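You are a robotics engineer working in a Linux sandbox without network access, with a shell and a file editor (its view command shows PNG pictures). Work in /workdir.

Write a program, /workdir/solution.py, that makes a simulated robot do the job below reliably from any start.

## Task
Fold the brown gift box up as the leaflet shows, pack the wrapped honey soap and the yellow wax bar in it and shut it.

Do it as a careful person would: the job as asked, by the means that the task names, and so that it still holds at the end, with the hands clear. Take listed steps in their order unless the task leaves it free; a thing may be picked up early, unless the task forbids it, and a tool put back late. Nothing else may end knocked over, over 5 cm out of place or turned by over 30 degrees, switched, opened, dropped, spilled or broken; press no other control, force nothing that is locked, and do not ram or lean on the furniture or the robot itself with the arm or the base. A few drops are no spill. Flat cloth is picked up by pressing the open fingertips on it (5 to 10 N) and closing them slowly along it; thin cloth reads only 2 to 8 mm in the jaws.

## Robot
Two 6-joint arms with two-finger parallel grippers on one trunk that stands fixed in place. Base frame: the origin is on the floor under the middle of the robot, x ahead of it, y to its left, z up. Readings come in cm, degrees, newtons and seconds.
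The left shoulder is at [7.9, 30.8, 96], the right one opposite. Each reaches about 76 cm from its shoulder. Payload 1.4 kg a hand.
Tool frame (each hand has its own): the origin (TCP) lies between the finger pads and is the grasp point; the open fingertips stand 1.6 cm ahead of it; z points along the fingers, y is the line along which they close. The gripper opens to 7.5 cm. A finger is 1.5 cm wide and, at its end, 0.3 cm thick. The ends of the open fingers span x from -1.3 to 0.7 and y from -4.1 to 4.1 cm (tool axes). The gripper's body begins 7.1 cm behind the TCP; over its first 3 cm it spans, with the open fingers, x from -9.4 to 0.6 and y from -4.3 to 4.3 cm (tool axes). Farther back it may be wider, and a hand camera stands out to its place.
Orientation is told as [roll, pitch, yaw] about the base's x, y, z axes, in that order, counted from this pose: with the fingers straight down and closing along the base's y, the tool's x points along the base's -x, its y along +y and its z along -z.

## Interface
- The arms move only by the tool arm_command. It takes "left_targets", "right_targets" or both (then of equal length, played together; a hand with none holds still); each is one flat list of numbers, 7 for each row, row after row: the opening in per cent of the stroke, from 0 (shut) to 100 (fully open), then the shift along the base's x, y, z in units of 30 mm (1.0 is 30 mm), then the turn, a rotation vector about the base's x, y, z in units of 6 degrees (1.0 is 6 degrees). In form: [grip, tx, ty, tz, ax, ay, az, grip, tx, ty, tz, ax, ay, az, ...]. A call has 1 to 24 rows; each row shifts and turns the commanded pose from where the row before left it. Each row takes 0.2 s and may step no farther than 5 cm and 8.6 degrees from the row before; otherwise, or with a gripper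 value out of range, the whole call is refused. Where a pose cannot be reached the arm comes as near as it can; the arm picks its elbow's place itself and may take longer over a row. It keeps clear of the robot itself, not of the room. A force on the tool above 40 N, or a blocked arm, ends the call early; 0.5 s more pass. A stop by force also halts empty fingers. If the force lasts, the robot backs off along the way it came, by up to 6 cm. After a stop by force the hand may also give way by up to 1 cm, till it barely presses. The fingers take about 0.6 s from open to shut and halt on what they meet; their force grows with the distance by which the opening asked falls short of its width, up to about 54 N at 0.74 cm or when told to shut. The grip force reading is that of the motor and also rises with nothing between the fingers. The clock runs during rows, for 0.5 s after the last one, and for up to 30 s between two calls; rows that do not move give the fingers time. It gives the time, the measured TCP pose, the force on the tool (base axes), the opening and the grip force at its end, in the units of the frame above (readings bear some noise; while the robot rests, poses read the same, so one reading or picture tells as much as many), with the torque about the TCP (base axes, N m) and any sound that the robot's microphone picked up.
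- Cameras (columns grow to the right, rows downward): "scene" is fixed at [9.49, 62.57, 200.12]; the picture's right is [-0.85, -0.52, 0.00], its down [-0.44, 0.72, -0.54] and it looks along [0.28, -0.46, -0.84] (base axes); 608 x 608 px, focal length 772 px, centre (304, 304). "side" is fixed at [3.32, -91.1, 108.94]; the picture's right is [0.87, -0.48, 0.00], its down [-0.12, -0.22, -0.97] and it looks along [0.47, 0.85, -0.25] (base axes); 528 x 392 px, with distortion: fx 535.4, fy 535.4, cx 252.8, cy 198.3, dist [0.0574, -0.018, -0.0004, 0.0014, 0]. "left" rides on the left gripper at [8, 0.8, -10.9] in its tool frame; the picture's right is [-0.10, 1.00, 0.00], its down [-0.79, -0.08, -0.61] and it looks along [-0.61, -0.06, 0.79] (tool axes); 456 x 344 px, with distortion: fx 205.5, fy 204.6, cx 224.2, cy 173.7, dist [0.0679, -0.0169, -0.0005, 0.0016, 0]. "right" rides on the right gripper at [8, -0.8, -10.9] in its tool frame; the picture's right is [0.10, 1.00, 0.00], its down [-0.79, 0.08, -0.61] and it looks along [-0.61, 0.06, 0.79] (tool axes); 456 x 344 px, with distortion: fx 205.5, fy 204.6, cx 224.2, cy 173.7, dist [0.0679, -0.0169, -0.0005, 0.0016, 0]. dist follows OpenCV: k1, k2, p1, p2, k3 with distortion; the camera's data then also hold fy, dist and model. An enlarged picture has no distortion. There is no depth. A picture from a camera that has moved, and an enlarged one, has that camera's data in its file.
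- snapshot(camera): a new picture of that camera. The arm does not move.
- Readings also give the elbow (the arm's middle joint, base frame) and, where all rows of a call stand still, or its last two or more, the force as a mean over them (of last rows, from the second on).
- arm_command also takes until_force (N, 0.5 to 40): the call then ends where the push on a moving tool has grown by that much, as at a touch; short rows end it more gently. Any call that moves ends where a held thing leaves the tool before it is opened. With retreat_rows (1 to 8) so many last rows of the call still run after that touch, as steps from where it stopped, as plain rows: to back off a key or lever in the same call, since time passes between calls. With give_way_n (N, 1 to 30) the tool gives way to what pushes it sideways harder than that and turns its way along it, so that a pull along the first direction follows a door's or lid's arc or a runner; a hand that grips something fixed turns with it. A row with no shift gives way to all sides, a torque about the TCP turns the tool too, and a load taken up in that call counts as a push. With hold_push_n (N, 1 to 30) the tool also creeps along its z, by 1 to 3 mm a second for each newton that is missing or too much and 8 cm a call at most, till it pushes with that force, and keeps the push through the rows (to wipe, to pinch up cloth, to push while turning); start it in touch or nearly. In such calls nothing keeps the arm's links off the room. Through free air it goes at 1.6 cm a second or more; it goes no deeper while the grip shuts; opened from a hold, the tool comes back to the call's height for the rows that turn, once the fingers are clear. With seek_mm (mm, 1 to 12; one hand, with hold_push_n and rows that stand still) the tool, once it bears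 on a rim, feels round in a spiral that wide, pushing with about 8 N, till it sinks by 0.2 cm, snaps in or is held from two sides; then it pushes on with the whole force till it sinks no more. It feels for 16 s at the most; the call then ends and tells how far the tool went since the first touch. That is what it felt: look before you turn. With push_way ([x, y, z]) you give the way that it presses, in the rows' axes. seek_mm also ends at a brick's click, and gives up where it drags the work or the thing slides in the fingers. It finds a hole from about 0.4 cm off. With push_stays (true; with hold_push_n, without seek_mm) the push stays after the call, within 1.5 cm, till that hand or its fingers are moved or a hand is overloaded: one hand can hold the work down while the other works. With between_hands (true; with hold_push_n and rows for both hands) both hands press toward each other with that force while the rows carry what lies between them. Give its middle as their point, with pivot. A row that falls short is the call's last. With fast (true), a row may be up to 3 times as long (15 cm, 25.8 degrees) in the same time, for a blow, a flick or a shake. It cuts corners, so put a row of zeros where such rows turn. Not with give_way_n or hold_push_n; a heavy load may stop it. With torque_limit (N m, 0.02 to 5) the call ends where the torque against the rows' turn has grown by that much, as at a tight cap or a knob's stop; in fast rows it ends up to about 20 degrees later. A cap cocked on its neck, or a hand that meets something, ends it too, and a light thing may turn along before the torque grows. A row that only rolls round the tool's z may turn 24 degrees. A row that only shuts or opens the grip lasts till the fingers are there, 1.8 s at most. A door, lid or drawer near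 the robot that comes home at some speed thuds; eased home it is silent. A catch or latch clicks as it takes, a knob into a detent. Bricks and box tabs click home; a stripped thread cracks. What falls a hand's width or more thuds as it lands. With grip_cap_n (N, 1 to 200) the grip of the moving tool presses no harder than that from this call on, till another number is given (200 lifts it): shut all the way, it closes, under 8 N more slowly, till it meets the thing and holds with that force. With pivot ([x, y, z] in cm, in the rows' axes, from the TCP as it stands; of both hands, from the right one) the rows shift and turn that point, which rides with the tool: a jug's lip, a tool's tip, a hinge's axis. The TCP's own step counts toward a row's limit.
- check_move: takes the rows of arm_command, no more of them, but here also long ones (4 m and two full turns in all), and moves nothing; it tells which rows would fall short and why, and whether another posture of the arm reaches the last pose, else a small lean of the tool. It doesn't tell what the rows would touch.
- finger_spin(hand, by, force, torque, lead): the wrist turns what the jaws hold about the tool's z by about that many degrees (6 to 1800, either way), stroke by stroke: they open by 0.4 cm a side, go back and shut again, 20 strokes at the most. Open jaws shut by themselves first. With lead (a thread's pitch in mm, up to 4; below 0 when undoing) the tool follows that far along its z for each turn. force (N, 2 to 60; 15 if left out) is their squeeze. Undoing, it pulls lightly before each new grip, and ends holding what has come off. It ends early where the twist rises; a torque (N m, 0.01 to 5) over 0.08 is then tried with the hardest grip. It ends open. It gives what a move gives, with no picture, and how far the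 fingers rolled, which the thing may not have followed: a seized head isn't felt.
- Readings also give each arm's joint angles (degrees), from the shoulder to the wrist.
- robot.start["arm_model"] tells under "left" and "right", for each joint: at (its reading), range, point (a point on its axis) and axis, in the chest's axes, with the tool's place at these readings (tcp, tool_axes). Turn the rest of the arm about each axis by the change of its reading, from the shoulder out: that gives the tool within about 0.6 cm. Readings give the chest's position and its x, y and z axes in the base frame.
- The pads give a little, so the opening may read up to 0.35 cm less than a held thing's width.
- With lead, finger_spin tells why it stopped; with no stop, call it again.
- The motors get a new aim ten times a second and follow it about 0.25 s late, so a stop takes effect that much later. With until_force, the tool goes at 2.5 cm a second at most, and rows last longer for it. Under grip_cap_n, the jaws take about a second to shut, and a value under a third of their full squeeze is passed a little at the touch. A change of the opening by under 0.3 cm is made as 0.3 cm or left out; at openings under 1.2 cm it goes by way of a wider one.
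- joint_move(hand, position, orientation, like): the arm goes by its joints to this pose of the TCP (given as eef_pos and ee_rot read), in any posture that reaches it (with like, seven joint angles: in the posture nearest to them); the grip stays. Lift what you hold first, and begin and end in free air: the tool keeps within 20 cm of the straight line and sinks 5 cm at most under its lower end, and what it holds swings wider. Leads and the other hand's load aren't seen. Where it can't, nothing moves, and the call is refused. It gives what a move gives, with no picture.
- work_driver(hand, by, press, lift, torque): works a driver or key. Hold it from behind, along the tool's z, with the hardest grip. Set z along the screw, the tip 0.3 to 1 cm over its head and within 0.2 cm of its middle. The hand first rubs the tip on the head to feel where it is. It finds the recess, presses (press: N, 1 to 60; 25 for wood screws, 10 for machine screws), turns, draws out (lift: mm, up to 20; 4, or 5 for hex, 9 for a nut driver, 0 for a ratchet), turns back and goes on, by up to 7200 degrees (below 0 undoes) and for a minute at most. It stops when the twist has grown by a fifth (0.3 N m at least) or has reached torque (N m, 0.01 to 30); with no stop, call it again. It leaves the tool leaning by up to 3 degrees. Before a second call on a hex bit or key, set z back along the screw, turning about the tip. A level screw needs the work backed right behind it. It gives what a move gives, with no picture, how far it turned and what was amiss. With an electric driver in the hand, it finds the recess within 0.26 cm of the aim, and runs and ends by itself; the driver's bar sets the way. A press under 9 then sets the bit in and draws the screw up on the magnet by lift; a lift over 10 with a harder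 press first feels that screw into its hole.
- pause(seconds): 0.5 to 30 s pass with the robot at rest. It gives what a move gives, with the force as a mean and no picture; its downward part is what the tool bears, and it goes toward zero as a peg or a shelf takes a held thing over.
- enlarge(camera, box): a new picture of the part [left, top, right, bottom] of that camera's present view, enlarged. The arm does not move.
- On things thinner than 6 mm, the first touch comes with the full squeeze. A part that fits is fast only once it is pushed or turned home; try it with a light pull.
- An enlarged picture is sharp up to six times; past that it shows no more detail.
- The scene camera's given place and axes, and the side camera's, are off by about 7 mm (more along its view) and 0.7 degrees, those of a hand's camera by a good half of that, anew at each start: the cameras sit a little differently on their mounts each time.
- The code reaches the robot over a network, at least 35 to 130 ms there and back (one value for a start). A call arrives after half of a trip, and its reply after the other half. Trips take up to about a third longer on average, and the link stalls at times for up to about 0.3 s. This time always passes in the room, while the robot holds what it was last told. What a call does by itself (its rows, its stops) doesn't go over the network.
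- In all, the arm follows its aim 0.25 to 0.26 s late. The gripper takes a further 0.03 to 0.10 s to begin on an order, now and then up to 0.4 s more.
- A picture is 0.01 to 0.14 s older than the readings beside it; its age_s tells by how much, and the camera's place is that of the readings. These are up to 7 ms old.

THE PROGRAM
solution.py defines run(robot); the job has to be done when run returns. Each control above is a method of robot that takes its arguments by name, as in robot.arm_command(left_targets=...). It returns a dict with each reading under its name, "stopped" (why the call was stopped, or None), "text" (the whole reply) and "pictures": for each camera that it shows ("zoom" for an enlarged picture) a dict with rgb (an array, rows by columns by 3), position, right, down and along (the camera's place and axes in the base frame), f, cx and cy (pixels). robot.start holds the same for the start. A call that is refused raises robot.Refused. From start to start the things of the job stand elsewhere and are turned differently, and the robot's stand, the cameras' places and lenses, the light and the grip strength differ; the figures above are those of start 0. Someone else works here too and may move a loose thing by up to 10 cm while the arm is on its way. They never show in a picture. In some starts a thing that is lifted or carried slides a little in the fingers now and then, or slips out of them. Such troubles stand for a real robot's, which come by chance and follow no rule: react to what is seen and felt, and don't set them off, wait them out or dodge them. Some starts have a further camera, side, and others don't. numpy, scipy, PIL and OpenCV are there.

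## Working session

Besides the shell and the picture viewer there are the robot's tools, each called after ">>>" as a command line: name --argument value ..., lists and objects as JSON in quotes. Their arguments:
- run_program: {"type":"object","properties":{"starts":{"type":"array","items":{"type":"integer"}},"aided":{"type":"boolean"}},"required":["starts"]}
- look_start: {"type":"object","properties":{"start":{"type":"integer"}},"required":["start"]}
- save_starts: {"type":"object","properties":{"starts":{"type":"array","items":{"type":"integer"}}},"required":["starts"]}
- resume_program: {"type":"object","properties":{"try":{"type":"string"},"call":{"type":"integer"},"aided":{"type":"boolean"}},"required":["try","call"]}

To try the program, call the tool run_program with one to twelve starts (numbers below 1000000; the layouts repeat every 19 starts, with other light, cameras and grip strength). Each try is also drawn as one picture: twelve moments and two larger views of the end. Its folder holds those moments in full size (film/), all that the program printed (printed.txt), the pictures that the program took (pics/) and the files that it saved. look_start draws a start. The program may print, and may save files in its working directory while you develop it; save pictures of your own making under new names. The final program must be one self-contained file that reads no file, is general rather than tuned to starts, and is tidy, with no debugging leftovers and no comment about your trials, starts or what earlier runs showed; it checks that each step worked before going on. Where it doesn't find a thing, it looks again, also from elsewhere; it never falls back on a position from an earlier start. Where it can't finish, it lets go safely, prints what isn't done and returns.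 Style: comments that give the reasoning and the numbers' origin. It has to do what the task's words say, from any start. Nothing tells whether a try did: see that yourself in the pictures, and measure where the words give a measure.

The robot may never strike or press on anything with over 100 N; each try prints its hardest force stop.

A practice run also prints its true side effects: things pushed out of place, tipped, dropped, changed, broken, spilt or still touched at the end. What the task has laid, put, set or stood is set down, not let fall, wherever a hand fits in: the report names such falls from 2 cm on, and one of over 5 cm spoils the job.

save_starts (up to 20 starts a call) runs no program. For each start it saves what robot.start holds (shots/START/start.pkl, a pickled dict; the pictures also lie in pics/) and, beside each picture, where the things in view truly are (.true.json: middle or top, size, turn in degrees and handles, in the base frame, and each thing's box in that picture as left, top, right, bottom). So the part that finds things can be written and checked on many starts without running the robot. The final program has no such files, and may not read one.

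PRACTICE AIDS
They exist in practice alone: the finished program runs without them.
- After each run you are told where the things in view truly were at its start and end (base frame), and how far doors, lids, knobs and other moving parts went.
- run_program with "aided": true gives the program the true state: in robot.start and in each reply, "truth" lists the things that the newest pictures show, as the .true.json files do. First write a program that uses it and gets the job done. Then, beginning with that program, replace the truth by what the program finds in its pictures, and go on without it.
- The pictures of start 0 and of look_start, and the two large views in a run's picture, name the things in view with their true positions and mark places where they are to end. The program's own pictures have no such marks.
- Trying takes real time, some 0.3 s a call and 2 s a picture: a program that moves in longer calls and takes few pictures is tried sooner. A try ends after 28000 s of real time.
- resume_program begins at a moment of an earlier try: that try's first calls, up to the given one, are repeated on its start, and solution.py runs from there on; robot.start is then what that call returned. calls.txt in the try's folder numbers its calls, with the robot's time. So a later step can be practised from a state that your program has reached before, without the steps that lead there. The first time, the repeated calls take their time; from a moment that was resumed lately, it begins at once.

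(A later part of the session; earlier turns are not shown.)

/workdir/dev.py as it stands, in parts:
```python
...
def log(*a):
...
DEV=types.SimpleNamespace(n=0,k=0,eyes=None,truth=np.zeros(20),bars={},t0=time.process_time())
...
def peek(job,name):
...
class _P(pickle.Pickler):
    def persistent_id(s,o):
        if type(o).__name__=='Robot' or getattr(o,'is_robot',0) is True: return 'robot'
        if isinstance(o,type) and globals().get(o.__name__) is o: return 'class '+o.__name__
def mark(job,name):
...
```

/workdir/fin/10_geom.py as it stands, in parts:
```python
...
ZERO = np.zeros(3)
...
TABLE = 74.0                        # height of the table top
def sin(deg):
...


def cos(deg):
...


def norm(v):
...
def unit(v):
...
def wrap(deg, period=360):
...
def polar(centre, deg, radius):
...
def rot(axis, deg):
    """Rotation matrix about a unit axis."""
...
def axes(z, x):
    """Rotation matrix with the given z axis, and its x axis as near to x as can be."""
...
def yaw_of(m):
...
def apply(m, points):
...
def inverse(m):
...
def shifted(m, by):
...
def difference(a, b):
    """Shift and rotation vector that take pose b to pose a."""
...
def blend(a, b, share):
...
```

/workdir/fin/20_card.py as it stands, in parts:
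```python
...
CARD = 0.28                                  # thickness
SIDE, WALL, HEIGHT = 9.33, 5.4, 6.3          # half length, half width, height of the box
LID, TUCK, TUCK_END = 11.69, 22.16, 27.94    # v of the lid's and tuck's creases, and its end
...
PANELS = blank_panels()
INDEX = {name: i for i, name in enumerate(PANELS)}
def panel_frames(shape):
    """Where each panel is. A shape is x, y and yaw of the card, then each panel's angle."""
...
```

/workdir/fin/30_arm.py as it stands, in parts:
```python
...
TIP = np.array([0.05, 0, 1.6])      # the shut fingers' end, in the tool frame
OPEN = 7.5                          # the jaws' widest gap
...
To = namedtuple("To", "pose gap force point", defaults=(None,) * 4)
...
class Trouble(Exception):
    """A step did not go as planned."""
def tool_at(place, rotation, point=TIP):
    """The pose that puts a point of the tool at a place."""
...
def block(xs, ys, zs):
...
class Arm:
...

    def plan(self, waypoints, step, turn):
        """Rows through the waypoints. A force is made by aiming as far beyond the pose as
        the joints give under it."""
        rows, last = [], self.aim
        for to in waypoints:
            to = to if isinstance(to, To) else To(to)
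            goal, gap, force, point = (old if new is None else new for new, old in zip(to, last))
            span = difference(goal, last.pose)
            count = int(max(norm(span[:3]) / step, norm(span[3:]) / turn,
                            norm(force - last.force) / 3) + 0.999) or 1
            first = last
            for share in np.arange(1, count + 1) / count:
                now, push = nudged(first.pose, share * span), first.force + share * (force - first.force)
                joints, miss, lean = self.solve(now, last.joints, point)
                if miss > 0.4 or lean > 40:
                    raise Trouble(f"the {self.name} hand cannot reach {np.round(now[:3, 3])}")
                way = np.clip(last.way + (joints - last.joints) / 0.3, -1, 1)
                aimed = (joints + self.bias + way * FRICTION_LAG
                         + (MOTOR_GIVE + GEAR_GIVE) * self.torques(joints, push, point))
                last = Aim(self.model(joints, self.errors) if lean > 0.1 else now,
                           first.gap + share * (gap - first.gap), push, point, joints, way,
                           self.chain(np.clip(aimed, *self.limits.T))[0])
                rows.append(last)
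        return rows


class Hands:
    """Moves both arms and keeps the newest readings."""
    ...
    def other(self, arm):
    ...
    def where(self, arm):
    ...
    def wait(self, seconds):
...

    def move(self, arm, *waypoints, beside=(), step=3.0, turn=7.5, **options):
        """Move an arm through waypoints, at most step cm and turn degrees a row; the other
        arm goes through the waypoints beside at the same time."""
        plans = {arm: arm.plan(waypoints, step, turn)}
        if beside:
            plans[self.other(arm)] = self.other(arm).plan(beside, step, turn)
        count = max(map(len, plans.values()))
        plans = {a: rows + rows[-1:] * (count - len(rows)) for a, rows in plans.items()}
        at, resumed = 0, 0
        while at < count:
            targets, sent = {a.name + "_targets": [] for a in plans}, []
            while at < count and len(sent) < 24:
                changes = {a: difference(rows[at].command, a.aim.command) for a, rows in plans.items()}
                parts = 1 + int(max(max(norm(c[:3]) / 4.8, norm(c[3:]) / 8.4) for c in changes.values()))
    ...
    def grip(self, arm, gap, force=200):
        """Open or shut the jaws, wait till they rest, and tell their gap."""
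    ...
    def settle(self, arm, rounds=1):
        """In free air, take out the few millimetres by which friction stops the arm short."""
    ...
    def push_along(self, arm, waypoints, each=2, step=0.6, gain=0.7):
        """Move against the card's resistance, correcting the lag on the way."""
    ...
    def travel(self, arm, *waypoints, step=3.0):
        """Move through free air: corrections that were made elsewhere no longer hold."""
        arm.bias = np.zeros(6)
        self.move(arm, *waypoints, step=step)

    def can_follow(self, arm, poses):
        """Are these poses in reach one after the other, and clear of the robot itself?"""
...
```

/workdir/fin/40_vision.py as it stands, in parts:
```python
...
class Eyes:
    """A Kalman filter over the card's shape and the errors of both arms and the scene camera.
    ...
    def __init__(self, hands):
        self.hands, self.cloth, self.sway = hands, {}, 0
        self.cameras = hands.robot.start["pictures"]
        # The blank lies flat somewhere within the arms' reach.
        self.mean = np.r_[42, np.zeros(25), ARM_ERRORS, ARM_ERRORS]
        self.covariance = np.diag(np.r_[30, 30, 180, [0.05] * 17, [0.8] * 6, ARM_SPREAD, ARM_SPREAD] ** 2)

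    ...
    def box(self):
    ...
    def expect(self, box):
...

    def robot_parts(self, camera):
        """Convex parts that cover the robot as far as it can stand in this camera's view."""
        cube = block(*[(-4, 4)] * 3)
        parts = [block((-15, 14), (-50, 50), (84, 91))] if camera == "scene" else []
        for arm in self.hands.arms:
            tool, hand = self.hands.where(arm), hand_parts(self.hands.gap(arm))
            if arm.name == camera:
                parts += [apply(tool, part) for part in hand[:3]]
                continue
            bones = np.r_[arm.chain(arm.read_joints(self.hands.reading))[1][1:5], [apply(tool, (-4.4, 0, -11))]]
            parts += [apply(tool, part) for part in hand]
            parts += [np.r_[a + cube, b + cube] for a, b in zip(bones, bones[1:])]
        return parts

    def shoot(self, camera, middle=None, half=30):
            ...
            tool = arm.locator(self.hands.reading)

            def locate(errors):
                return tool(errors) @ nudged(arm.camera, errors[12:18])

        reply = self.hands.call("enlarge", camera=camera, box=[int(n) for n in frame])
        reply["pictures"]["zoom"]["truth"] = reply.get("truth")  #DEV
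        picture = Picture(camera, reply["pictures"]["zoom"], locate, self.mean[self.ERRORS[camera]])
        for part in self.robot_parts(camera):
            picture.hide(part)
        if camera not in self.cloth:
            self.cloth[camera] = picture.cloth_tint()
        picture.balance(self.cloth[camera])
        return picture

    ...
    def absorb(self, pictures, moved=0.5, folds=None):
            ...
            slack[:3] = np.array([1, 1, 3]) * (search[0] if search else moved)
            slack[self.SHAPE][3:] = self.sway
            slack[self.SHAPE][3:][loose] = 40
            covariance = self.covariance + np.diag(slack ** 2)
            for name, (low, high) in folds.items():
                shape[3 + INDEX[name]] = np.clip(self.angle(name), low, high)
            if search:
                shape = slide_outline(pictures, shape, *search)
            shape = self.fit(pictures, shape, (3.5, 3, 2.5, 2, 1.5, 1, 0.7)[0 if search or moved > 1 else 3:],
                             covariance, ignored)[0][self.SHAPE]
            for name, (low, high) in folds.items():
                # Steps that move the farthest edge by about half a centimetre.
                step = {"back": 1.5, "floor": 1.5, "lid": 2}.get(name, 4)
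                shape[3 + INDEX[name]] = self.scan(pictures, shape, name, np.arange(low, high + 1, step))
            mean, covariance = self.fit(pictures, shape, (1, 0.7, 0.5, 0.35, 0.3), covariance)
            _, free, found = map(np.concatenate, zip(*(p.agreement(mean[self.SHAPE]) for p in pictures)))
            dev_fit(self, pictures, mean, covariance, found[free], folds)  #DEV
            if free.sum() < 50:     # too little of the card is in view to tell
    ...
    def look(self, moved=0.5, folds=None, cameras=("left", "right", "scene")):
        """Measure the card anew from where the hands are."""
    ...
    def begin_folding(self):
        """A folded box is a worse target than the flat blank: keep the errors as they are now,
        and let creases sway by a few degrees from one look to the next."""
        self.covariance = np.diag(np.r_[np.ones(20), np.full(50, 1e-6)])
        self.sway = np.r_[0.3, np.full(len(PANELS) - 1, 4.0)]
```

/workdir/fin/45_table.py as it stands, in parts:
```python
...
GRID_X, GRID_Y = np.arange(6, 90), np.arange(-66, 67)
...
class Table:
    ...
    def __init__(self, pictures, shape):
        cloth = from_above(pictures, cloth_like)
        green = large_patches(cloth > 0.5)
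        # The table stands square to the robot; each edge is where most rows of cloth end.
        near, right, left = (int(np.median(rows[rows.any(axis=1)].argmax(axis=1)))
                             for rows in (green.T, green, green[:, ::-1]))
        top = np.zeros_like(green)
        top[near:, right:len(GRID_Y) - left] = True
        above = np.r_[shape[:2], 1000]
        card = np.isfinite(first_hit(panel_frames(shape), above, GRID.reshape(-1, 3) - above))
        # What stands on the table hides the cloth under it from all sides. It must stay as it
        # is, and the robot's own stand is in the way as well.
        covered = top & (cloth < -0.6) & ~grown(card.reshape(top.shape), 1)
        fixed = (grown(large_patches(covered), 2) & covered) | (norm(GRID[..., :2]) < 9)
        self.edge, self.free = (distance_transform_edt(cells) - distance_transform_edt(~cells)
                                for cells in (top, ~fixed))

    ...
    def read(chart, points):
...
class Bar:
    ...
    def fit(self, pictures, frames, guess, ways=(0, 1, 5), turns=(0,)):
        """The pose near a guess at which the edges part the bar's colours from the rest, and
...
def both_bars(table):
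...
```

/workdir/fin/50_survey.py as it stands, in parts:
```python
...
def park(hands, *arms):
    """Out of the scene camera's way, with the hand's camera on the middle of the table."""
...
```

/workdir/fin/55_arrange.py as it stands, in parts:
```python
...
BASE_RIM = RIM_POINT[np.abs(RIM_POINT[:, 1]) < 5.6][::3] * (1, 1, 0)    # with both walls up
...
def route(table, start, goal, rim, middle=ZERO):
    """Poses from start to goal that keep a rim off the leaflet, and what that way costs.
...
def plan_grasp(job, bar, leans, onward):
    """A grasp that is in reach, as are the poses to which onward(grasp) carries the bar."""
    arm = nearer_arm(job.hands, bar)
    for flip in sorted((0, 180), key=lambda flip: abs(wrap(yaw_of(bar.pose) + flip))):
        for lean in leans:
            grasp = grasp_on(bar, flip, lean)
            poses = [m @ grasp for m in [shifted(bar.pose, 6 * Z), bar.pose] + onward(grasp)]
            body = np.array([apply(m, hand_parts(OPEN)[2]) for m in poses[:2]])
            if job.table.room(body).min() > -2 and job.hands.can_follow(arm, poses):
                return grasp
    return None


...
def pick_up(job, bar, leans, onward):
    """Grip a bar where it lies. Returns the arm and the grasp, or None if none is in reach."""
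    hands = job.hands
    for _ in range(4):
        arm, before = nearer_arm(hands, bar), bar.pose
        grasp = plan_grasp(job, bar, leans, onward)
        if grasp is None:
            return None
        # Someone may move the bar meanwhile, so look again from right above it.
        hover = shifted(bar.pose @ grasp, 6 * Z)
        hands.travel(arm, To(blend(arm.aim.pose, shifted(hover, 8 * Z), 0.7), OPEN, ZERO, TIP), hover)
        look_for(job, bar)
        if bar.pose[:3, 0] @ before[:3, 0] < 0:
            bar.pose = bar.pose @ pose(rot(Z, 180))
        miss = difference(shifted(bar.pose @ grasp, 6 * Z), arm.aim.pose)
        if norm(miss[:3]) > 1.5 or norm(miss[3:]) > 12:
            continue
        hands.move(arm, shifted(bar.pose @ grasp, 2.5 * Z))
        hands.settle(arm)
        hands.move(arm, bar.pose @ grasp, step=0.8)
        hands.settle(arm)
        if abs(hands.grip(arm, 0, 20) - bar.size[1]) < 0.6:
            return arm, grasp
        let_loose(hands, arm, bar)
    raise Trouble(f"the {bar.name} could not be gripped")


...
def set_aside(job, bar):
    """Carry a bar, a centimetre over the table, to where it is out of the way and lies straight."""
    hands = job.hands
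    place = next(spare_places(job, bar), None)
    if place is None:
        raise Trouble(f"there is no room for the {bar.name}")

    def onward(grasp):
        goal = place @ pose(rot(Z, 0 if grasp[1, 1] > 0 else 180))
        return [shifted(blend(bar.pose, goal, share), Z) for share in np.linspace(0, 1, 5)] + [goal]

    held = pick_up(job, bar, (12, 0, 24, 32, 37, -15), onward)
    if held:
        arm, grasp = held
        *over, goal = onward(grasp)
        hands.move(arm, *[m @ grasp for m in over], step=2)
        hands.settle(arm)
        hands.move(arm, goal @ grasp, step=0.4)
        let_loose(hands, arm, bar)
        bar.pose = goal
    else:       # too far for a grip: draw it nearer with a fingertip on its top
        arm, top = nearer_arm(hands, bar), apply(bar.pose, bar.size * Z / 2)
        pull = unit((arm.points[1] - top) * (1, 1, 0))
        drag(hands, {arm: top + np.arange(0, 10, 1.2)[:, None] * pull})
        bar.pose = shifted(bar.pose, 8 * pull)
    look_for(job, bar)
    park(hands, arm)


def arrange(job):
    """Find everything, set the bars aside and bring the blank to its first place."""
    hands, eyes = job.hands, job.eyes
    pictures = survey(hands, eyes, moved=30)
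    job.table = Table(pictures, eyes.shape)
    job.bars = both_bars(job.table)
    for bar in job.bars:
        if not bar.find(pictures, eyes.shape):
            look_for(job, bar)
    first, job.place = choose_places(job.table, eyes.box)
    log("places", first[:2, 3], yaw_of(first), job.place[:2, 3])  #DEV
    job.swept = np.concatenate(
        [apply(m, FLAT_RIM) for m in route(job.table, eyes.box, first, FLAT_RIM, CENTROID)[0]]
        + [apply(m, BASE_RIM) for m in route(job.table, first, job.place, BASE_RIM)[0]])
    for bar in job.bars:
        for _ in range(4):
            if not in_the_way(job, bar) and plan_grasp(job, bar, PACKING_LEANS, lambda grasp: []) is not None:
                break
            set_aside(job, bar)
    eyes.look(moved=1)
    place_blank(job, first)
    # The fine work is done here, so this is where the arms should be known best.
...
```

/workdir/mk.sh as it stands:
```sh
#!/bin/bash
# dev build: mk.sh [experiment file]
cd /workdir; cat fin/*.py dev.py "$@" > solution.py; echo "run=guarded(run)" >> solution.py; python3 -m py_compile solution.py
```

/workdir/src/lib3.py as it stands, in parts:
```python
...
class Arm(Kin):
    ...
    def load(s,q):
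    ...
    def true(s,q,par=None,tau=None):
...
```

```bash
cd /workdir; python3 - <<'EOF'
import re
def sub(f,a,b):
    s=open(f).read(); assert s.count(a)==1,(f,a,s.count(a)); open(f,'w').write(s.replace(a,b))
sub('dev.py',"if isinstance(o,type) and globals()","if isinstance(o,(type,types.FunctionType)) and globals()")
# travel tolerance
sub('fin/30_arm.py','''    def plan(self, waypoints, step, turn):
        """Rows through the waypoints. A force is made by aiming as far beyond the pose as
        the joints give under it."""''','''    def plan(self, waypoints, step, turn, slack):
        """Rows through the waypoints, which may be missed by slack cm. A force is made by
        aiming as far beyond the pose as the joints give under it."""''')
sub('fin/30_arm.py',"if miss > 0.4 or lean > 40:","if miss > slack or lean > 40:")
sub('fin/30_arm.py',"if lean > 0.1 else now,","if max(miss, lean) > 0.1 else now,")
sub('fin/30_arm.py',"def move(self, arm, *waypoints, beside=(), step=3.0, turn=7.5, **options):","def move(self, arm, *waypoints, beside=(), step=3.0, turn=7.5, slack=0.5, **options):")
sub('fin/30_arm.py',"plans = {arm: arm.plan(waypoints, step, turn)}","plans = {arm: arm.plan(waypoints, step, turn, slack)}")
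sub('fin/30_arm.py',".plan(beside, step, turn)",".plan(beside, step, turn, slack)")
sub('fin/30_arm.py',"self.move(arm, *waypoints, step=step)\n\n    def can_follow","self.move(arm, *waypoints, step=step, slack=6)\n\n    def can_follow")
# vision
sub('fin/40_vision.py',"self.hands, self.cloth, self.sway = hands, {}, 0","self.hands, self.cloth, self.sway = hands, {}, 0\n        self.calibrating, self.floor = True, []")
sub('fin/40_vision.py',"for part in self.robot_parts(camera):","for part in self.robot_parts(camera) + self.floor:")
sub('fin/40_vision.py','''            shape = self.fit(pictures, shape, (3.5, 3, 2.5, 2, 1.5, 1, 0.7)[0 if search or moved > 1 else 3:],
                             covariance, ignored)[0][self.SHAPE]''','''            reaches = (3.5, 3, 2.5, 2, 1.5, 1, 0.7)[0 if search or self.calibrating or moved > 1 else 3:]
            shape = self.fit(pictures, shape, reaches, covariance, ignored)[0][self.SHAPE]''')
sub('fin/40_vision.py',"        self.sway = np.r_[0.3, np.full(len(PANELS) - 1, 4.0)]","        self.calibrating, self.sway = False, np.r_[0.3, np.full(len(PANELS) - 1, 4.0)]")
sub('fin/40_vision.py','''    def robot_parts(self, camera):''','''    def ignore_floor(self, edge):
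        """The wooden floor before the table's near edge has the card's colour."""
        self.floor = [block(edge - np.arange(0, 60, 3), np.arange(-90, 91, 3), (TABLE,))]

    def robot_parts(self, camera):''')
sub('fin/45_table.py',"        top = np.zeros_like(green)\n","        self.near_edge, top = GRID_X[near], np.zeros_like(green)\n")
sub('fin/55_arrange.py',"    job.bars = both_bars(job.table)\n","    eyes.ignore_floor(job.table.near_edge)\n    job.bars = both_bars(job.table)\n")
sub('fin/55_arrange.py','''    for flip in sorted((0, 180), key=lambda flip: abs(wrap(yaw_of(bar.pose) + flip))):
        for lean in leans:''','''    for flip in sorted((0, 180), key=lambda flip: abs(wrap(yaw_of(bar.pose) + flip))):
        for lean in leans if abs(wrap(yaw_of(bar.pose) + flip)) < 100 else ():''')
sub('fin/55_arrange.py',"(12, 0, 24, 32, 37, -15)","(12, 0, 24, 32)")
sub('fin/55_arrange.py','''        hands.travel(arm, To(blend(arm.aim.pose, shifted(hover, 8 * Z), 0.7), OPEN, ZERO, TIP), hover)''',
'''        arch = min(8, norm(difference(hover, arm.aim.pose)[:2]) / 2)
        hands.travel(arm, To(blend(arm.aim.pose, shifted(hover, arch * Z), 0.7), OPEN, ZERO, TIP), hover)''')
sub('fin/55_arrange.py',"pull = unit((arm.points[1] - top) * (1, 1, 0))","pull = unit((np.array([42, 32 * arm.side, 0]) - top) * (1, 1, 0))")
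EOF
cat > fin/60_walls.py <<'EOF'
# ======================================================================================
# The front and back walls. A crease springs back to about 0.6 of the angle at which it
# was held for some 20 s, so every panel that is to stand by itself is folded well over.
# ======================================================================================

class Crease:
    """A frame on the table at a crease: e points out over the flap, w up, and t along the
    crease, away from the robot. The fingers close across the crease."""

    def __init__(self, box, origin, out):
        self.origin, self.e = apply(box, (*origin, 0)), box[:3, :3] @ (*out, 0)
        along = np.cross(Z, self.e)
        self.t = along * np.sign(along[0])
        self.sense = np.sign(np.cross(self.t, self.e)[2])

    def pad(self, gap):
        """The end of the outer finger's pad; with a negative gap, of the inner finger's."""
        return TIP + self.sense * gap / 2 * Y

    def pose(self, e, w, lean, t=0, gap=0, back=0, swing=0):
        """That pad at a place. The hand leans outward and back, and swings toward the robot."""
        rotation = (rot(Z, swing * self.sense) @ axes(-sin(lean) * self.e - cos(lean) * Z, -self.t)
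                    @ rot(Y, -back))
        return tool_at(self.origin + e * self.e + w * Z + t * self.t, rotation, self.pad(gap))

    def arc(self, angle, radius, lean, t=0):
        return self.pose(*polar((0, CARD / 2), angle, radius), lean, t)

    def inward(self, angle):
        """The way in which a flap at this angle is pushed to fold it further."""
        return cos(angle) * Z - sin(angle) * self.e

    def pushing(self, angle, radius, lean, moment, t=0):
        """The fingertip on a flap's outer face, bearing a moment (N cm) of its crease."""
        inward, force = self.inward(angle), moment / radius
        # The fingers give 0.03 cm per N, and a leaning finger touches with its flank.
        clear = CARD / 2 + 0.3 * abs(cos(angle - 90 + lean)) - 0.03 * force
        return To(shifted(self.arc(angle, radius, lean, t), -clear * inward), 0, force * inward, TIP)


def back_crease(job):
    return Crease(job.eyes.box, (0, WALL), (0, 1))


def front_crease(job):
    return Crease(job.eyes.box, (0, -WALL), (0, -1))


def lid_and_front_arms(job):
    """While the lid points to one side: the arm on that side, and the other."""
    return job.hands.arms[::1 if job.eyes.box[1, 1] > 0 else -1]


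def hold_down(hands, arm, at_height, force):
    """Set the shut fingertip on the card, slowly enough not to strike it, and press."""
    hands.travel(arm, To(at_height(8), 0, ZERO, TIP), at_height(1.2), step=2.5)
    hands.move(arm, at_height(CARD + 0.1), To(force=-6 * Z), step=0.4)
    hands.move(arm, To(force=-force * Z))


def let_go(hands, arm):
    """Ease off where the fingers are, which may be a little off where they were aimed."""
    arm.bias = np.zeros(6)
    hands.move(arm, To(hands.where(arm), force=arm.aim.force * (0, 0, 0.5)), To(force=ZERO))


def hold_and_ease_off(hands, arm, crease, moment, t=0):
    """Keep a wall at 141 degrees till its crease has set, then follow it as it springs back."""
    hands.wait(25)
    arm.bias = np.zeros(6)
    hands.move(arm, *[crease.pushing(angle, 5, 52, moment * max(0, angle - 81) / 59, t)
                      for angle in np.linspace(140, 63, 6)], step=0.8)


def bend_tuck(job, tilt):
    """Flat card offers no hold from below. So one finger presses on the lid while the other
    squeezes the tuck's edge, and the hand tilts; that leaves room for a finger under it."""
    hands, arm = job.hands, lid_and_front_arms(job)[0]
    crease = Crease(job.eyes.box, (0, TUCK), (0, 1))

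    def at(w, lean, gap=OPEN):
        return crease.pose(TUCK_END - TUCK + 0.4 - OPEN, w, lean, gap=-gap)

    # A lean of 3 degrees sets the outer finger on the cloth, one card lower than the inner.
    hands.travel(arm, To(at(7, 3), OPEN, ZERO, crease.pad(-OPEN)), at(1, 3), step=2.5)
    hands.settle(arm)
    hands.move(arm, at(CARD, 3), To(force=-6 * Z), step=0.4)
    hands.move(arm, To(force=-18 * Z))
    hands.move(arm, *[To(gap=gap) for gap in (7.1, 6.7, 6.3, 5.5, 0, 0, 0)], grip_cap_n=14)
    gap = hands.gap(arm)
    log("tuck gap", gap)  #DEV
    hands.move(arm, To(at(CARD, -tilt, gap + 0.4), point=crease.pad(-gap)), turn=4)
    hands.move(arm, To(gap=OPEN, force=-6 * Z), To(force=ZERO), To(), grip_cap_n=200)
    hands.move(arm, at(1, -tilt), at(6, -tilt), step=2)
    hands.travel(arm, crease.pose(13, 9, 35))
    job.eyes.look(folds={"tuck": (0, 40)})


def fold_back_wall(job):
    """Lift back wall, lid and tuck as one, and fold the wall over while the floor is held."""
    hands, eyes = job.hands, job.eyes
    arm, holder = lid_and_front_arms(job)
    for tilt in (22, 30, 30, 30, 30):
        if eyes.angle("tuck") + eyes.angle("lid") + 4 * eyes.angle("back") < 12:
            bend_tuck(job, tilt)
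    crease, length = back_crease(job), TUCK_END - WALL
    # A leaning finger that presses much harder than this digs into the card.
    hold_down(hands, holder, lambda w: crease.pose(-8.8, w, -52), 14)
    # The finger hovers: sliding on the cloth, it would stick and jump.
    hands.travel(arm, To(crease.pose(length + 1.2, 5, 45), 0, ZERO, TIP), crease.pose(length + 1.2, 1.3, 45))
    hands.move(arm, crease.pose(length + 1.2, 0.5, 45), step=0.4)
    hands.settle(arm, 2)
    hands.move(arm, crease.pose(length - 0.3, 0.5, 45),
               To(crease.pose(length - 1.3, 0.65, 45), force=-1.5 * crease.e), step=0.4)
    hands.move(arm, *[To(crease.arc(angle, radius, lean), force=1.3 * crease.inward(angle))
                      for angle, radius, lean in ((8, 20.5, 55), (20, 19.8, 62), (35, 19.5, 62),
                                                  (50, 19.5, 62), (65, 19.5, 62), (80, 19, 62))], step=1.2)
    eyes.look(folds={"back": (0, 100)})
    if eyes.angle("back") < 50:
        raise Trouble("the finger did not get under the lid")
    # Down to the wall itself, so that only its own crease bends.
    hands.move(arm, *[crease.pushing(78, radius, 62, 22) for radius in (15, 10, 7, 5)], step=1)
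    hands.push_along(arm, [crease.pushing(angle, 5, lean, moment) for angle, lean, moment in (
        (85, 60, 22), (95, 60, 22), (107, 55, 22), (118, 50, 22), (128, 45, 22), (135, 40, 22),
        (139, 40, 24), (141, 40, 28))])
    peek(job, "b140")  #DEV
    hold_and_ease_off(hands, arm, crease, 22)
    hands.move(arm, To(crease.pose(9, 9, 50), force=ZERO), crease.pose(16, 12, 40))
    let_go(hands, holder)
    hands.move(holder, crease.pose(-10, 3, -52), crease.pose(-20, 8, -45))
    park(hands, arm, holder)
    eyes.look(folds={"back": (40, 110)})


def fold_front_wall(job):
    """Tip the box back by its lid, put a finger under the front wall, and fold that over."""
    hands, eyes = job.hands, job.eyes
    holder, arm = lid_and_front_arms(job)
    back, front, t = back_crease(job), front_crease(job), -1.8
    # The spot on the tuck's inner face, 2 cm under its edge.
    spot = apply(panel_frames(eyes.shape)[INDEX["tuck"]], (0, TUCK_END - 2, CARD + 0.15)) - back.origin
    angle, radius = np.degrees(np.arctan2(spot[2], spot @ back.e)), norm(spot)
    # The crease gives way down to about 75 degrees before the floor leaves the table.
    tipping = 13 + max(0, eyes.angle("back") - 75)
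    e, w = polar((0, 0), angle + 12, radius)
    hands.travel(holder, To(back.pose(e + 12, 26, 25), 0, ZERO, TIP), back.pose(e, 26, 20), back.pose(e, w, 20))
    hands.move(holder, back.arc(angle, radius, 20), back.arc(angle - tipping, radius, 20), step=0.5)
    hands.travel(arm, To(front.pose(10, 6, 50, t), 0, ZERO, TIP))
    eyes.look(folds={"floor": (0, 25), "back": (45, 95)})
    if eyes.angle("floor") < 5:
        raise Trouble("the box did not tip")
    front = front_crease(job)
    hands.move(arm, front.pose(8.5, 3, 50, t), front.pose(8, 0.9, 50, t), step=1.5)
    hands.move(arm, front.pose(5, 0.9, 50, t), step=0.6)
    hands.move(holder, back.arc(angle + 2, radius, 20), step=0.6)
    hands.move(holder, back.pose(-2, 17, 15, 2.2))
    # The two fingers keep 4 cm apart along the crease, to pass each other.
    back = back_crease(job)
    hold_down(hands, holder, lambda w: back.pose(0.3 * w - 4.8, w, 18, 2.2), 20)
    hands.push_along(arm, [front.pushing(angle, 5, 52, moment, t) for angle, moment in (
        (20, 24), (35, 18), (50, 18), (65, 18), (80, 18), (95, 18), (110, 18), (125, 18), (132, 18),
        (136, 19), (139, 20), (141, 24))])
    peek(job, "f140")  #DEV
    hold_and_ease_off(hands, arm, front, 17, t)
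    hands.move(arm, To(front.pose(7, 8, 45), force=ZERO))
    let_go(hands, holder)
    hands.move(holder, back.pose(-4, 8, 15, 2.2), back.pose(-6, 14, 10))
    park(hands, arm)
    eyes.look(folds={"floor": (0, 0), "front": (0, 110), "back": (45, 110)})


def carry_box(job, arm, grasp):
    """Pinch the front wall and slide the box to its second place."""
    hands, eyes = job.hands, job.eyes
    hands.travel(arm, To(shifted(eyes.box @ grasp, 6.5 * Z), 4, ZERO, TIP), eyes.box @ grasp, step=1.5)
    hands.grip(arm, 0, 20)
    way = route(job.table, eyes.box, job.place, BASE_RIM)[0]
    hands.move(arm, *[shifted(m @ grasp, 0.3 * Z) for m in way], step=1.5, turn=5)
    hands.settle(arm, 2)
    hands.grip(arm, 4)
    hands.travel(arm, shifted(arm.aim.pose, 9 * Z))
    eyes.expect(job.place)
    park(hands, arm)
    eyes.look(moved=2, folds={"front": (55, 110), "back": (45, 110)})


def turn_box(job):
    """The hand that is over the box already has the right wrist turn for this."""
    grasp = inverse(job.eyes.box) @ front_crease(job).pose(0.5, 3.5, 0, 3)
    carry_box(job, lid_and_front_arms(job)[0], grasp)


EOF
cat > exp/f3.py <<'EOF'
class Job: pass
def run(robot):
    job=Job(); job.hands=Hands(robot); job.eyes=DEV.eyes=Eyes(job.hands)
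    arrange(job)
    mark(job,'A')
    fold_back_wall(job); mark(job,'back')
    fold_front_wall(job); mark(job,'front')
    turn_box(job); mark(job,'B')
EOF
./mk.sh exp/f3.py; python3 - <<'EOF'
import json,glob
for s in range(19):
    f=glob.glob(f'/workdir/shots/{s}/**/*scene.true.json',recursive=True)
    if f:
        t=json.load(open(f[0])); t=t if isinstance(t,list) else t.get('things',t)
        print(s,[(x['name'][:6],[round(c) for c in x['centre'][:2]],round(x.get('yaw',0))) for x in t if 'centre' in x and x['name'] in('brown gift box','wrapped honey soap','yellow wax bar')])
EOF
```

```text
0 [('brown ', [44, -11], -52), ('wrappe', [69, 17], -170), ('yellow', [55, -43], -160)]
1 [('brown ', [36, -9], -98), ('wrappe', [48, 18], 131), ('yellow', [48, -35], -161)]
2 [('brown ', [37, -3], -103), ('wrappe', [40, 25], -9), ('yellow', [49, -35], 13)]
3 [('brown ', [46, -15], -32), ('wrappe', [59, 33], 125), ('yellow', [59, -39], 84)]
4 [('brown ', [31, -2], -27), ('wrappe', [25, 24], 52), ('yellow', [23, -35], 115)]
5 [('brown ', [56, 0], 64), ('wrappe', [55, 22], 21), ('yellow', [43, -32], 129)]
6 [('brown ', [40, 9], -88), ('wrappe', [51, 29], -164), ('yellow', [60, -11], -43)]
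7 [('brown ', [45, 1], -137), ('wrappe', [45, 25], 4), ('yellow', [42, -31], 127)]
8 [('brown ', [35, 5], 145), ('wrappe', [24, 25], 136), ('yellow', [35, -36], 172)]
9 [('brown ', [36, 0], -53), ('wrappe', [36, 22], 19), ('yellow', [29, -22], -19)]
10 [('brown ', [39, -8], -35), ('wrappe', [35, 38], 149), ('yellow', [40, -30], 74)]
11 [('brown ', [49, 9], 172), ('wrappe', [34, 23], -101), ('yellow', [35, -20], -13)]
12 [('brown ', [36, 12], 79), ('wrappe', [52, 46], 100), ('yellow', [45, -20], 93)]
13 [('brown ', [44, 4], -138), ('wrappe', [62, 36], -55), ('yellow', [35, -28], 78)]
14 [('brown ', [45, 12], 143), ('wrappe', [39, 34], -14), ('yellow', [34, -22], 87)]
15 [('brown ', [33, -1], -14), ('wrappe', [46, 46], 114), ('yellow', [32, -22], -24)]
16 [('brown ', [43, -5], -51), ('wrappe', [24, 34], -150), ('yellow', [35, -30], 12)]
17 [('brown ', [42, -5], -156), ('wrappe', [46, 31], 53), ('yellow', [37, -38], -165)]
18 [('brown ', [32, 4], -142), ('wrappe', [26, 35], -174), ('yellow', [27, -26], 35)]
```

>>> run_program --starts '[0,6,8,13]' --aided true

```text
start 0: the program ran to its end; ended at 418 s after 246 calls; force stops 0; side effects: none; picture: runs/068_start0/film.png
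truly, at the start (base frame, cm): brown gift box middle [43.5, -10.7, 74.1], turned -52.0 degrees; wrapped honey soap middle [69.2, 17.1, 75.0], turned -170.0 degrees; brown gift box inside top [43.8, -10.4, 74.3], turned -52.0 degrees; yellow wax bar middle [55.1, -43.3, 74.8], turned -160.0 degrees; brown gift box left inner wall middle [31.7, 4.7, 74.1], turned to 0.0 degrees (shut 90.0, open 0.0); brown gift box right front ear middle [43.8, -24.8, 74.1], turned to -0.0 degrees (shut 90.0, open 0.0); brown gift box left wall top middle [33.8, 2.0, 74.1], turned to 0.0 degrees (shut 90.0, open 0.0); brown gift box left lid wing middle [50.6, 8.0, 74.1], turned to 0.0 degrees (shut 90.0, open 0.0)
truly, at the end (base frame, cm): brown gift box middle [37.3, 0.6, 74.1], turned -90.0 degrees; wrapped honey soap middle [39.9, 39.1, 75.0], turned 179.0 degrees; brown gift box inside top [37.7, 0.6, 74.3], turned -90.0 degrees; yellow wax bar middle [55.1, -43.3, 74.8], turned -160.0 degrees; brown gift box left inner wall middle [37.3, 20.0, 74.2], turned to -0.0 degrees (shut 90.0, open 0.0); brown gift box right inner wall middle [37.2, -18.8, 74.2], turned to -0.0 degrees (shut 90.0, open 0.0); brown gift box left wall top middle [37.3, 16.6, 74.2], turned to -0.0 degrees (shut 90.0, open 0.0); brown gift box right wall top middle [37.2, -15.4, 74.2], turned to -0.0 degrees (shut 90.0, open 0.0); brown gift box left lid wing middle [46.5, 11.1, 85.1], turned to 0.1 degrees (shut 90.0, open 0.0); brown gift box left front ear middle [31.4, 12.0, 77.1], turned to -1.1 degrees (shut 90.0, open 0.0); brown gift box right lid wing middle [46.4, -9.9, 85.1], turned to 0.3 degrees (shut 90.0, open 0.0); brown gift box right front ear middle [31.3, -10.7, 77.1], turned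 to -1.1 degrees (shut 90.0, open 0.0); brown gift box left outer wall middle [37.3, 13.1, 74.2], turned to 0.0 degrees (shut 90.0, open 0.0); brown gift box right outer wall middle [37.2, -11.9, 74.2], turned to 0.5 degrees (shut 90.0, open 0.0); brown gift box left back ear middle [43.7, 12.0, 77.0], turned to -0.9 degrees (shut 90.0, open 0.0); brown gift box right back ear middle [43.7, -10.8, 77.0], turned to -0.9 degrees (shut 90.0, open 0.0)
truly, parts that move: brown gift box left inner wall turns from 90 (shut) to 0 (open) degrees: 0 at the start, 0 to 0 on the way, -0 at the end; brown gift box right front ear turns from 90 (shut) to 0 (open) degrees: -0 at the start, -4 to -0 on the way, -1.1 at the end; brown gift box left wall top turns from 90 (shut) to 0 (open) degrees: 0 at the start, 0 to 0 on the way, -0 at the end; brown gift box left lid wing turns from 90 (shut) to 0 (open) degrees: 0 at the start, 0 to 0.2 on the way, 0.1 at the end; brown gift box left back ear turns from 90 (shut) to 0 (open) degrees: 0 at the start, -10.4 to 0.2 on the way, -0.9 at the end; brown gift box left outer wall turns from 90 (shut) to 0 (open) degrees: -0 at the start, -0.5 to -0 on the way, 0 at the end; brown gift box front wall turns from 90 (shut) to 0 (open) degrees: 0 at the start, 0 to 136.7 on the way, 81.3 at the end; brown gift box right wall top turns from 90 (shut) to 0 (open) degrees: 0 at the start, 0 to 0 on the way, -0 at the end

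start 6: the program ran to its end; ended at 434 s after 274 calls; force stops 0; side effects: none; picture: runs/068_start6/film.png
truly, at the start (base frame, cm): brown gift box middle [39.5, 9.1, 74.1], turned -88.0 degrees; wrapped honey soap middle [51.4, 29.1, 75.0], turned -164.0 degrees; brown gift box inside top [39.9, 9.1, 74.3], turned -88.0 degrees; yellow wax bar middle [60.0, -10.8, 74.8], turned -43.0 degrees; brown gift box left wall top middle [39.0, 25.1, 74.1], turned to 0.0 degrees (shut 90.0, open 0.0); brown gift box left outer wall middle [39.1, 21.6, 74.1], turned to -0.0 degrees (shut 90.0, open 0.0); brown gift box left inner wall middle [38.9, 28.5, 74.1], turned to 0.0 degrees (shut 90.0, open 0.0); brown gift box left front ear middle [30.7, 20.2, 74.1], turned to -0.0 degrees (shut 90.0, open 0.0); brown gift box left back ear middle [47.5, 20.7, 74.1], turned to 0.0 degrees (shut 90.0, open 0.0); brown gift box front wall middle [30.9, 8.8, 74.1], turned to 0.0 degrees (shut 90.0, open 0.0); brown gift box back wall middle [48.0, 9.4, 74.1], turned to -0.0 degrees (shut 90.0, open 0.0); brown gift box left lid wing middle [56.1, 20.1, 74.1], turned to 0.0 degrees (shut 90.0, open 0.0); brown gift box lid middle [56.4, 9.6, 74.1], turned to -0.0 degrees (shut 90.0, open 0.0); brown gift box right front ear middle [31.4, -2.5, 74.1], turned to -0.0 degrees (shut 90.0, open 0.0); brown gift box right outer wall middle [39.8, -3.4, 74.1], turned to -0.0 degrees (shut 90.0, open 0.0); brown gift box right back ear middle [48.2, -2.0, 74.1], turned to 0.0 degrees (shut 90.0, open 0.0)
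truly, at the end (base frame, cm): brown gift box middle [37.4, -0.3, 74.1], turned -90.0 degrees; wrapped honey soap middle [39.5, 38.9, 75.0], turned 179.0 degrees; brown gift box inside top [37.8, -0.3, 74.3], turned -90.0 degrees; yellow wax bar middle [40.0, -38.7, 74.8], turned 1.0 degrees; brown gift box right inner wall middle [37.3, -19.7, 74.2], turned to 0.1 degrees (shut 90.0, open 0.0); brown gift box left inner wall middle [37.5, 19.1, 74.2], turned to -0.0 degrees (shut 90.0, open 0.0); brown gift box right wall top middle [37.4, -16.2, 74.2], turned to -0.1 degrees (shut 90.0, open 0.0); brown gift box left wall top middle [37.5, 15.7, 74.2], turned to -0.1 degrees (shut 90.0, open 0.0); brown gift box right lid wing middle [46.6, -10.8, 85.0], turned to 0.3 degrees (shut 90.0, open 0.0); brown gift box left lid wing middle [46.7, 10.2, 85.0], turned to 0.3 degrees (shut 90.0, open 0.0); brown gift box left front ear middle [31.5, 11.1, 77.1], turned to -1.3 degrees (shut 90.0, open 0.0); brown gift box right front ear middle [31.4, -11.6, 77.1], turned to -1.3 degrees (shut 90.0, open 0.0); brown gift box right outer wall middle [37.4, -12.8, 74.2], turned to 0.5 degrees (shut 90.0, open 0.0); brown gift box left outer wall middle [37.5, 12.2, 74.2], turned to 0.1 degrees (shut 90.0, open 0.0); brown gift box right back ear middle [43.8, -11.7, 77.0], turned to -1.2 degrees (shut 90.0, open 0.0); brown gift box left back ear middle [43.9, 11.1, 77.0], turned to -1.2 degrees (shut 90.0, open 0.0)
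truly, parts that move: brown gift box left wall top turns from 90 (shut) to 0 (open) degrees: 0 at the start, -0.1 to 0 on the way, -0.1 at the end; brown gift box left outer wall turns from 90 (shut) to 0 (open) degrees: -0 at the start, -0.1 to 0.1 on the way, 0.1 at the end; brown gift box left inner wall turns from 90 (shut) to 0 (open) degrees: 0 at the start, 0 to 0 on the way, -0 at the end; brown gift box left front ear turns from 90 (shut) to 0 (open) degrees: -0 at the start, -2.2 to 0.1 on the way, -1.3 at the end; brown gift box left back ear turns from 90 (shut) to 0 (open) degrees: 0 at the start, -9.2 to 0.2 on the way, -1.2 at the end; brown gift box front wall turns from 90 (shut) to 0 (open) degrees: 0 at the start, 0 to 135.6 on the way, 80.7 at the end; brown gift box back wall turns from 90 (shut) to 0 (open) degrees: -0 at the start, -0.1 to 139.4 on the way, 70.3 at the end; brown gift box left lid wing turns from 90 (shut) to 0 (open) degrees: 0 at the start, 0 to 0.3 on the way, 0.3 at the end

start 8: the program ran to its end; ended at 375 s after 231 calls; force stops 0; side effects: none; picture: runs/068_start8/film.png
truly, at the start (base frame, cm): brown gift box middle [35.2, 5.3, 74.1], turned 145.0 degrees; wrapped honey soap middle [23.9, 24.6, 75.0], turned 136.0 degrees; brown gift box inside top [35.0, 5.0, 74.3], turned 145.0 degrees; yellow wax bar middle [34.9, -36.4, 74.8], turned 172.0 degrees; brown gift box right front ear middle [30.6, 18.7, 74.1], turned to -0.0 degrees (shut 90.0, open 0.0); brown gift box front wall middle [40.0, 12.3, 74.1], turned to 0.0 degrees (shut 90.0, open 0.0); brown gift box right outer wall middle [24.9, 12.4, 74.1], turned to -0.0 degrees (shut 90.0, open 0.0); brown gift box right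 wall top middle [22.0, 14.4, 74.1], turned to -0.0 degrees (shut 90.0, open 0.0); brown gift box right inner wall middle [19.2, 16.3, 74.1], turned to 0.0 degrees (shut 90.0, open 0.0); brown gift box left front ear middle [49.4, 5.8, 74.1], turned to -0.0 degrees (shut 90.0, open 0.0); brown gift box right back ear middle [21.1, 4.8, 74.1], turned to 0.0 degrees (shut 90.0, open 0.0); brown gift box back wall middle [30.4, -1.7, 74.1], turned to -0.0 degrees (shut 90.0, open 0.0); brown gift box left outer wall middle [45.5, -1.8, 74.1], turned to -0.0 degrees (shut 90.0, open 0.0); brown gift box left wall top middle [48.4, -3.7, 74.1], turned to 0.0 degrees (shut 90.0, open 0.0); brown gift box left back ear middle [39.8, -8.1, 74.1], turned to 0.0 degrees (shut 90.0, open 0.0); brown gift box right lid wing middle [16.9, -2.7, 74.1], turned to 0.0 degrees (shut 90.0, open 0.0)
truly, at the end (base frame, cm): brown gift box middle [38.3, -0.2, 74.1], turned -90.0 degrees; wrapped honey soap middle [40.6, 38.5, 75.0], turned -179.0 degrees; brown gift box inside top [38.7, -0.2, 74.3], turned -90.0 degrees; yellow wax bar middle [34.9, -36.4, 74.8], turned 172.0 degrees; brown gift box left inner wall middle [38.3, 19.2, 74.2], turned to -0.0 degrees (shut 90.0, open 0.0); brown gift box right inner wall middle [38.3, -19.6, 74.2], turned to -0.0 degrees (shut 90.0, open 0.0); brown gift box left wall top middle [38.3, 15.8, 74.2], turned to -0.0 degrees (shut 90.0, open 0.0); brown gift box right wall top middle [38.3, -16.2, 74.2], turned to -0.0 degrees (shut 90.0, open 0.0); brown gift box left lid wing middle [47.4, 10.3, 85.1], turned to 0.2 degrees (shut 90.0, open 0.0); brown gift box left front ear middle [32.4, 11.2, 77.1], turned to -1.0 degrees (shut 90.0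, open 0.0); brown gift box right lid wing middle [47.4, -10.7, 85.1], turned to 0.3 degrees (shut 90.0, open 0.0); brown gift box right front ear middle [32.4, -11.6, 77.1], turned to -1.0 degrees (shut 90.0, open 0.0); brown gift box left outer wall middle [38.3, 12.3, 74.2], turned to 0.2 degrees (shut 90.0, open 0.0); brown gift box right outer wall middle [38.3, -12.7, 74.2], turned to 0.3 degrees (shut 90.0, open 0.0); brown gift box left back ear middle [44.7, 11.2, 77.0], turned to -1.0 degrees (shut 90.0, open 0.0); brown gift box right back ear middle [44.7, -11.6, 77.0], turned to -1.0 degrees (shut 90.0, open 0.0)
truly, parts that move: brown gift box right front ear turns from 90 (shut) to 0 (open) degrees: -0 at the start, -5.9 to 0.1 on the way, -1 at the end; brown gift box front wall turns from 90 (shut) to 0 (open) degrees: 0 at the start, 0 to 137.8 on the way, 82 at the end; brown gift box right outer wall turns from 90 (shut) to 0 (open) degrees: -0 at the start, -0 to 0.3 on the way, 0.3 at the end; brown gift box right wall top turns from 90 (shut) to 0 (open) degrees: -0 at the start, -0 to -0 on the way, -0 at the end; brown gift box right inner wall turns from 90 (shut) to 0 (open) degrees: 0 at the start, 0 to 0 on the way, -0 at the end; brown gift box left front ear turns from 90 (shut) to 0 (open) degrees: -0 at the start, -5.9 to 0.3 on the way, -1 at the end; brown gift box right back ear turns from 90 (shut) to 0 (open) degrees: 0 at the start, -9.9 to 0.1 on the way, -1 at the end; brown gift box back wall turns from 90 (shut) to 0 (open) degrees: -0 at the start, -0.1 to 139.7 on the way, 71.1 at the end

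start 13: the program ran to its end; ended at 409 s after 255 calls; force stops 0; side effects: none; picture: runs/068_start13/film.png
truly, at the start (base frame, cm): brown gift box middle [44.0, 3.5, 74.1], turned -138.0 degrees; wrapped honey soap middle [61.5, 36.3, 75.0], turned -55.0 degrees; brown gift box inside top [44.2, 3.2, 74.3], turned -138.0 degrees; yellow wax bar middle [34.6, -28.5, 74.8], turned 78.0 degrees; brown gift box right inner wall middle [29.6, -9.5, 74.1], turned to 0.0 degrees (shut 90.0, open 0.0); brown gift box right wall top middle [32.1, -7.2, 74.1], turned to 0.0 degrees (shut 90.0, open 0.0); brown gift box right outer wall middle [34.7, -4.9, 74.1], turned to -0.0 degrees (shut 90.0, open 0.0); brown gift box right front ear middle [29.9, 2.1, 74.1], turned to -0.0 degrees (shut 90.0, open 0.0); brown gift box right back ear middle [41.2, -10.3, 74.1], turned to 0.0 degrees (shut 90.0, open 0.0); brown gift box front wall middle [38.2, 9.8, 74.1], turned to 0.0 degrees (shut 90.0, open 0.0); brown gift box right lid wing middle [47.6, -16.1, 74.1], turned to 0.0 degrees (shut 90.0, open 0.0); brown gift box back wall middle [49.7, -2.8, 74.1], turned to -0.0 degrees (shut 90.0, open 0.0); brown gift box lid middle [55.4, -9.0, 74.1], turned to -0.0 degrees (shut 90.0, open 0.0); brown gift box left front ear middle [46.7, 17.4, 74.1], turned to -0.0 degrees (shut 90.0, open 0.0); brown gift box left outer wall middle [53.2, 12.0, 74.1], turned to -0.0 degrees (shut 90.0, open 0.0); brown gift box left back ear middle [58.0, 5.0, 74.1], turned to 0.0 degrees (shut 90.0, open 0.0)
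truly, at the end (base frame, cm): brown gift box middle [37.9, -0.5, 74.1], turned -90.0 degrees; wrapped honey soap middle [61.5, 36.3, 75.0], turned -55.0 degrees; brown gift box inside top [38.3, -0.5, 74.3], turned -90.0 degrees; yellow wax bar middle [40.1, -39.3, 74.8], turned -2.0 degrees; brown gift box right inner wall middle [37.9, -20.0, 74.2], turned to -0.0 degrees (shut 90.0, open 0.0); brown gift box left inner wall middle [37.9, 18.9, 74.3], turned to 0.0 degrees (shut 90.0, open 0.0); brown gift box right wall top middle [37.9, -16.5, 74.2], turned to -0.0 degrees (shut 90.0, open 0.0); brown gift box left wall top middle [37.9, 15.4, 74.2], turned to -0.0 degrees (shut 90.0, open 0.0); brown gift box right lid wing middle [47.2, -11.1, 85.0], turned to 0.3 degrees (shut 90.0, open 0.0); brown gift box right front ear middle [32.0, -11.9, 77.1], turned to -1.4 degrees (shut 90.0, open 0.0); brown gift box left lid wing middle [47.2, 10.0, 85.0], turned to 0.2 degrees (shut 90.0, open 0.0); brown gift box left front ear middle [31.9, 10.8, 77.1], turned to -1.4 degrees (shut 90.0, open 0.0); brown gift box right outer wall middle [37.9, -13.0, 74.2], turned to 0.0 degrees (shut 90.0, open 0.0); brown gift box left outer wall middle [37.9, 12.0, 74.2], turned to 0.6 degrees (shut 90.0, open 0.0); brown gift box right back ear middle [44.4, -11.9, 77.0], turned to -1.1 degrees (shut 90.0, open 0.0); brown gift box left back ear middle [44.4, 10.8, 77.0], turned to -1.1 degrees (shut 90.0, open 0.0)
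truly, parts that move: brown gift box right inner wall turns from 90 (shut) to 0 (open) degrees: 0 at the start, 0 to 0 on the way, -0 at the end; brown gift box right wall top turns from 90 (shut) to 0 (open) degrees: 0 at the start, 0 to 0 on the way, -0 at the end; brown gift box right outer wall turns from 90 (shut) to 0 (open) degrees: -0 at the start, -0 to 0.1 on the way, 0 at the end; brown gift box right front ear turns from 90 (shut) to 0 (open) degrees: -0 at the start, -1.6 to 0.1 on the way, -1.4 at the end; brown gift box right back ear turns from 90 (shut) to 0 (open) degrees: 0 at the start, -7.7 to 0.2 on the way, -1.1 at the end; brown gift box front wall turns from 90 (shut) to 0 (open) degrees: 0 at the start, 0 to 135.2 on the way, 80.4 at the end; brown gift box right lid wing turns from 90 (shut) to 0 (open) degrees: 0 at the start, 0 to 0.4 on the way, 0.3 at the end; brown gift box back wall turns from 90 (shut) to 0 (open) degrees: -0 at the start, -0.1 to 138.7 on the way, 70.2 at the end
```

```bash
cd /workdir; for s in 0 8; do echo == $s; sed -n '/MARK A/,$p' runs/068_start$s/log.txt | cut -c1-170; done; grep -h "MARK" runs/068_start{6,13}/log.txt
```

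```text
== 0
MARK A call 147 t 190.30 cpu 10
tuck gap 6.93
fit63 c159 lrs q0.94/399 box 34.3 0.4 4 (err 0.5 -0.2 0) tuck=6[8]
tuck gap 6.93
fit64 c171 lrs q0.94/406 box 34.4 -0.1 4 (err 0.5 -0.2 0) tuck=14[17]
fit65 c184 lrs q0.94/216 box 34.4 -0.1 4 (err 0.5 -0.2 0) back=75[70] lid=3[12] tuck=15[24]
  lag 186 l -0.1 5.0 5.1 | 0.0 0.5 -1.0
  lag 187 l -0.0 3.1 4.6 | -0.1 -0.5 0.7
  lag 188 l -0.0 1.8 3.7 | -0.1 -0.6 0.5
  lag 189 l -0.0 1.4 3.3 | 0.0 -0.8 0.3
PEEK b140 192 33.9 0.1 4.0 0.0 back=139 tuck=19 Rbaea=-8 Lbaea=-8
fit66 c202 lrs q0.94/376 box 34.4 -0.1 4 (err 0.5 -0.2 0) back=80[82]
MARK back call 202 t 323.10 cpu 13
fit67 c208 lrs q0.91/227 box 34.6 -0.2 4 (err 0.7 -0.4 0 tilt 7) floor=7 back=67[70]
  lag 216 r -1.8 -9.7 2.7 | 0.3 0.5 0.5
PEEK f140 224 33.9 0.5 4.0 0.0 front=136 back=69 Rfrea=-3 Lfrea=-3
fit68 c233 lrs q0.88/297 box 34.5 0.3 4 (err 0.6 -0.3 -0) floor=0 front=82[81] back=68[70] lid=-5[0]
MARK front call 233 t 395.10 cpu 14
fit69 c246 lrs q0.91/749 box 37.7 0.4 -90 (err 0.4 -0.2 0) front=80 back=70 lid=1
MARK B call 246 t 417.50 cpu 15
END calls 246 cpu 15
== 8
MARK A call 132 t 149.90 cpu 9
tuck gap 7.02
fit59 c144 lrs q0.94/587 box 33.5 0.6 172 (err -0.6 0.2 0) tuck=9[10]
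tuck gap 6.87
fit60 c156 lrs q0.93/598 box 33.6 1.1 172 (err -0.6 0.2 0) tuck=19[20]
fit61 c169 lrs q0.95/330 box 33.5 1.4 172 (err -0.7 0.5 0) back=73[68] lid=2[12] tuck=19[27]
  lag 171 r -0.1 5.3 5.1 | 0.0 0.3 -1.1
  lag 172 r -0.1 3.4 4.6 | -0.1 -0.4 0.7
  lag 173 r -0.1 2.1 3.7 | -0.1 -0.7 0.4
  lag 174 r -0.1 1.7 3.3 | -0.1 -0.8 0.1
PEEK b140 177 34.2 0.9 172.0 0.0 back=138 tuck=21 Rbaea=-7 Lbaea=-7
fit62 c187 lrs q0.94/526 box 33.6 1.3 172 (err -0.6 0.4 0) back=81[82]
MARK back call 187 t 280.50 cpu 12
fit63 c193 lrs q0.88/423 box 33.7 1.4 172 (err -0.5 0.5 -0 tilt 8) floor=8 back=69[69]
PEEK f140 209 34.2 0.8 172.0 0.0 front=137 back=69 Rfrea=-4 Lfrea=-4
fit64 c218 lrs q0.91/446 box 33.6 1.3 172 (err -0.6 0.5 0) floor=-1 front=83[82] back=68[69]
MARK front call 218 t 351.50 cpu 14
fit65 c231 lrs q0.95/768 box 37.8 -0.0 -90 (err -0.5 0.2 -0) front=81 back=70
MARK B call 231 t 374.20 cpu 15
END calls 231 cpu 15
MARK A call 176 t 213.30 cpu 10
MARK back call 230 t 341.60 cpu 12
MARK front call 261 t 411.00 cpu 14
MARK B call 274 t 433.40 cpu 15
MARK A call 156 t 185.90 cpu 11
MARK back call 211 t 316.20 cpu 13
MARK front call 242 t 386.40 cpu 15
MARK B call 255 t 408.90 cpu 15
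```

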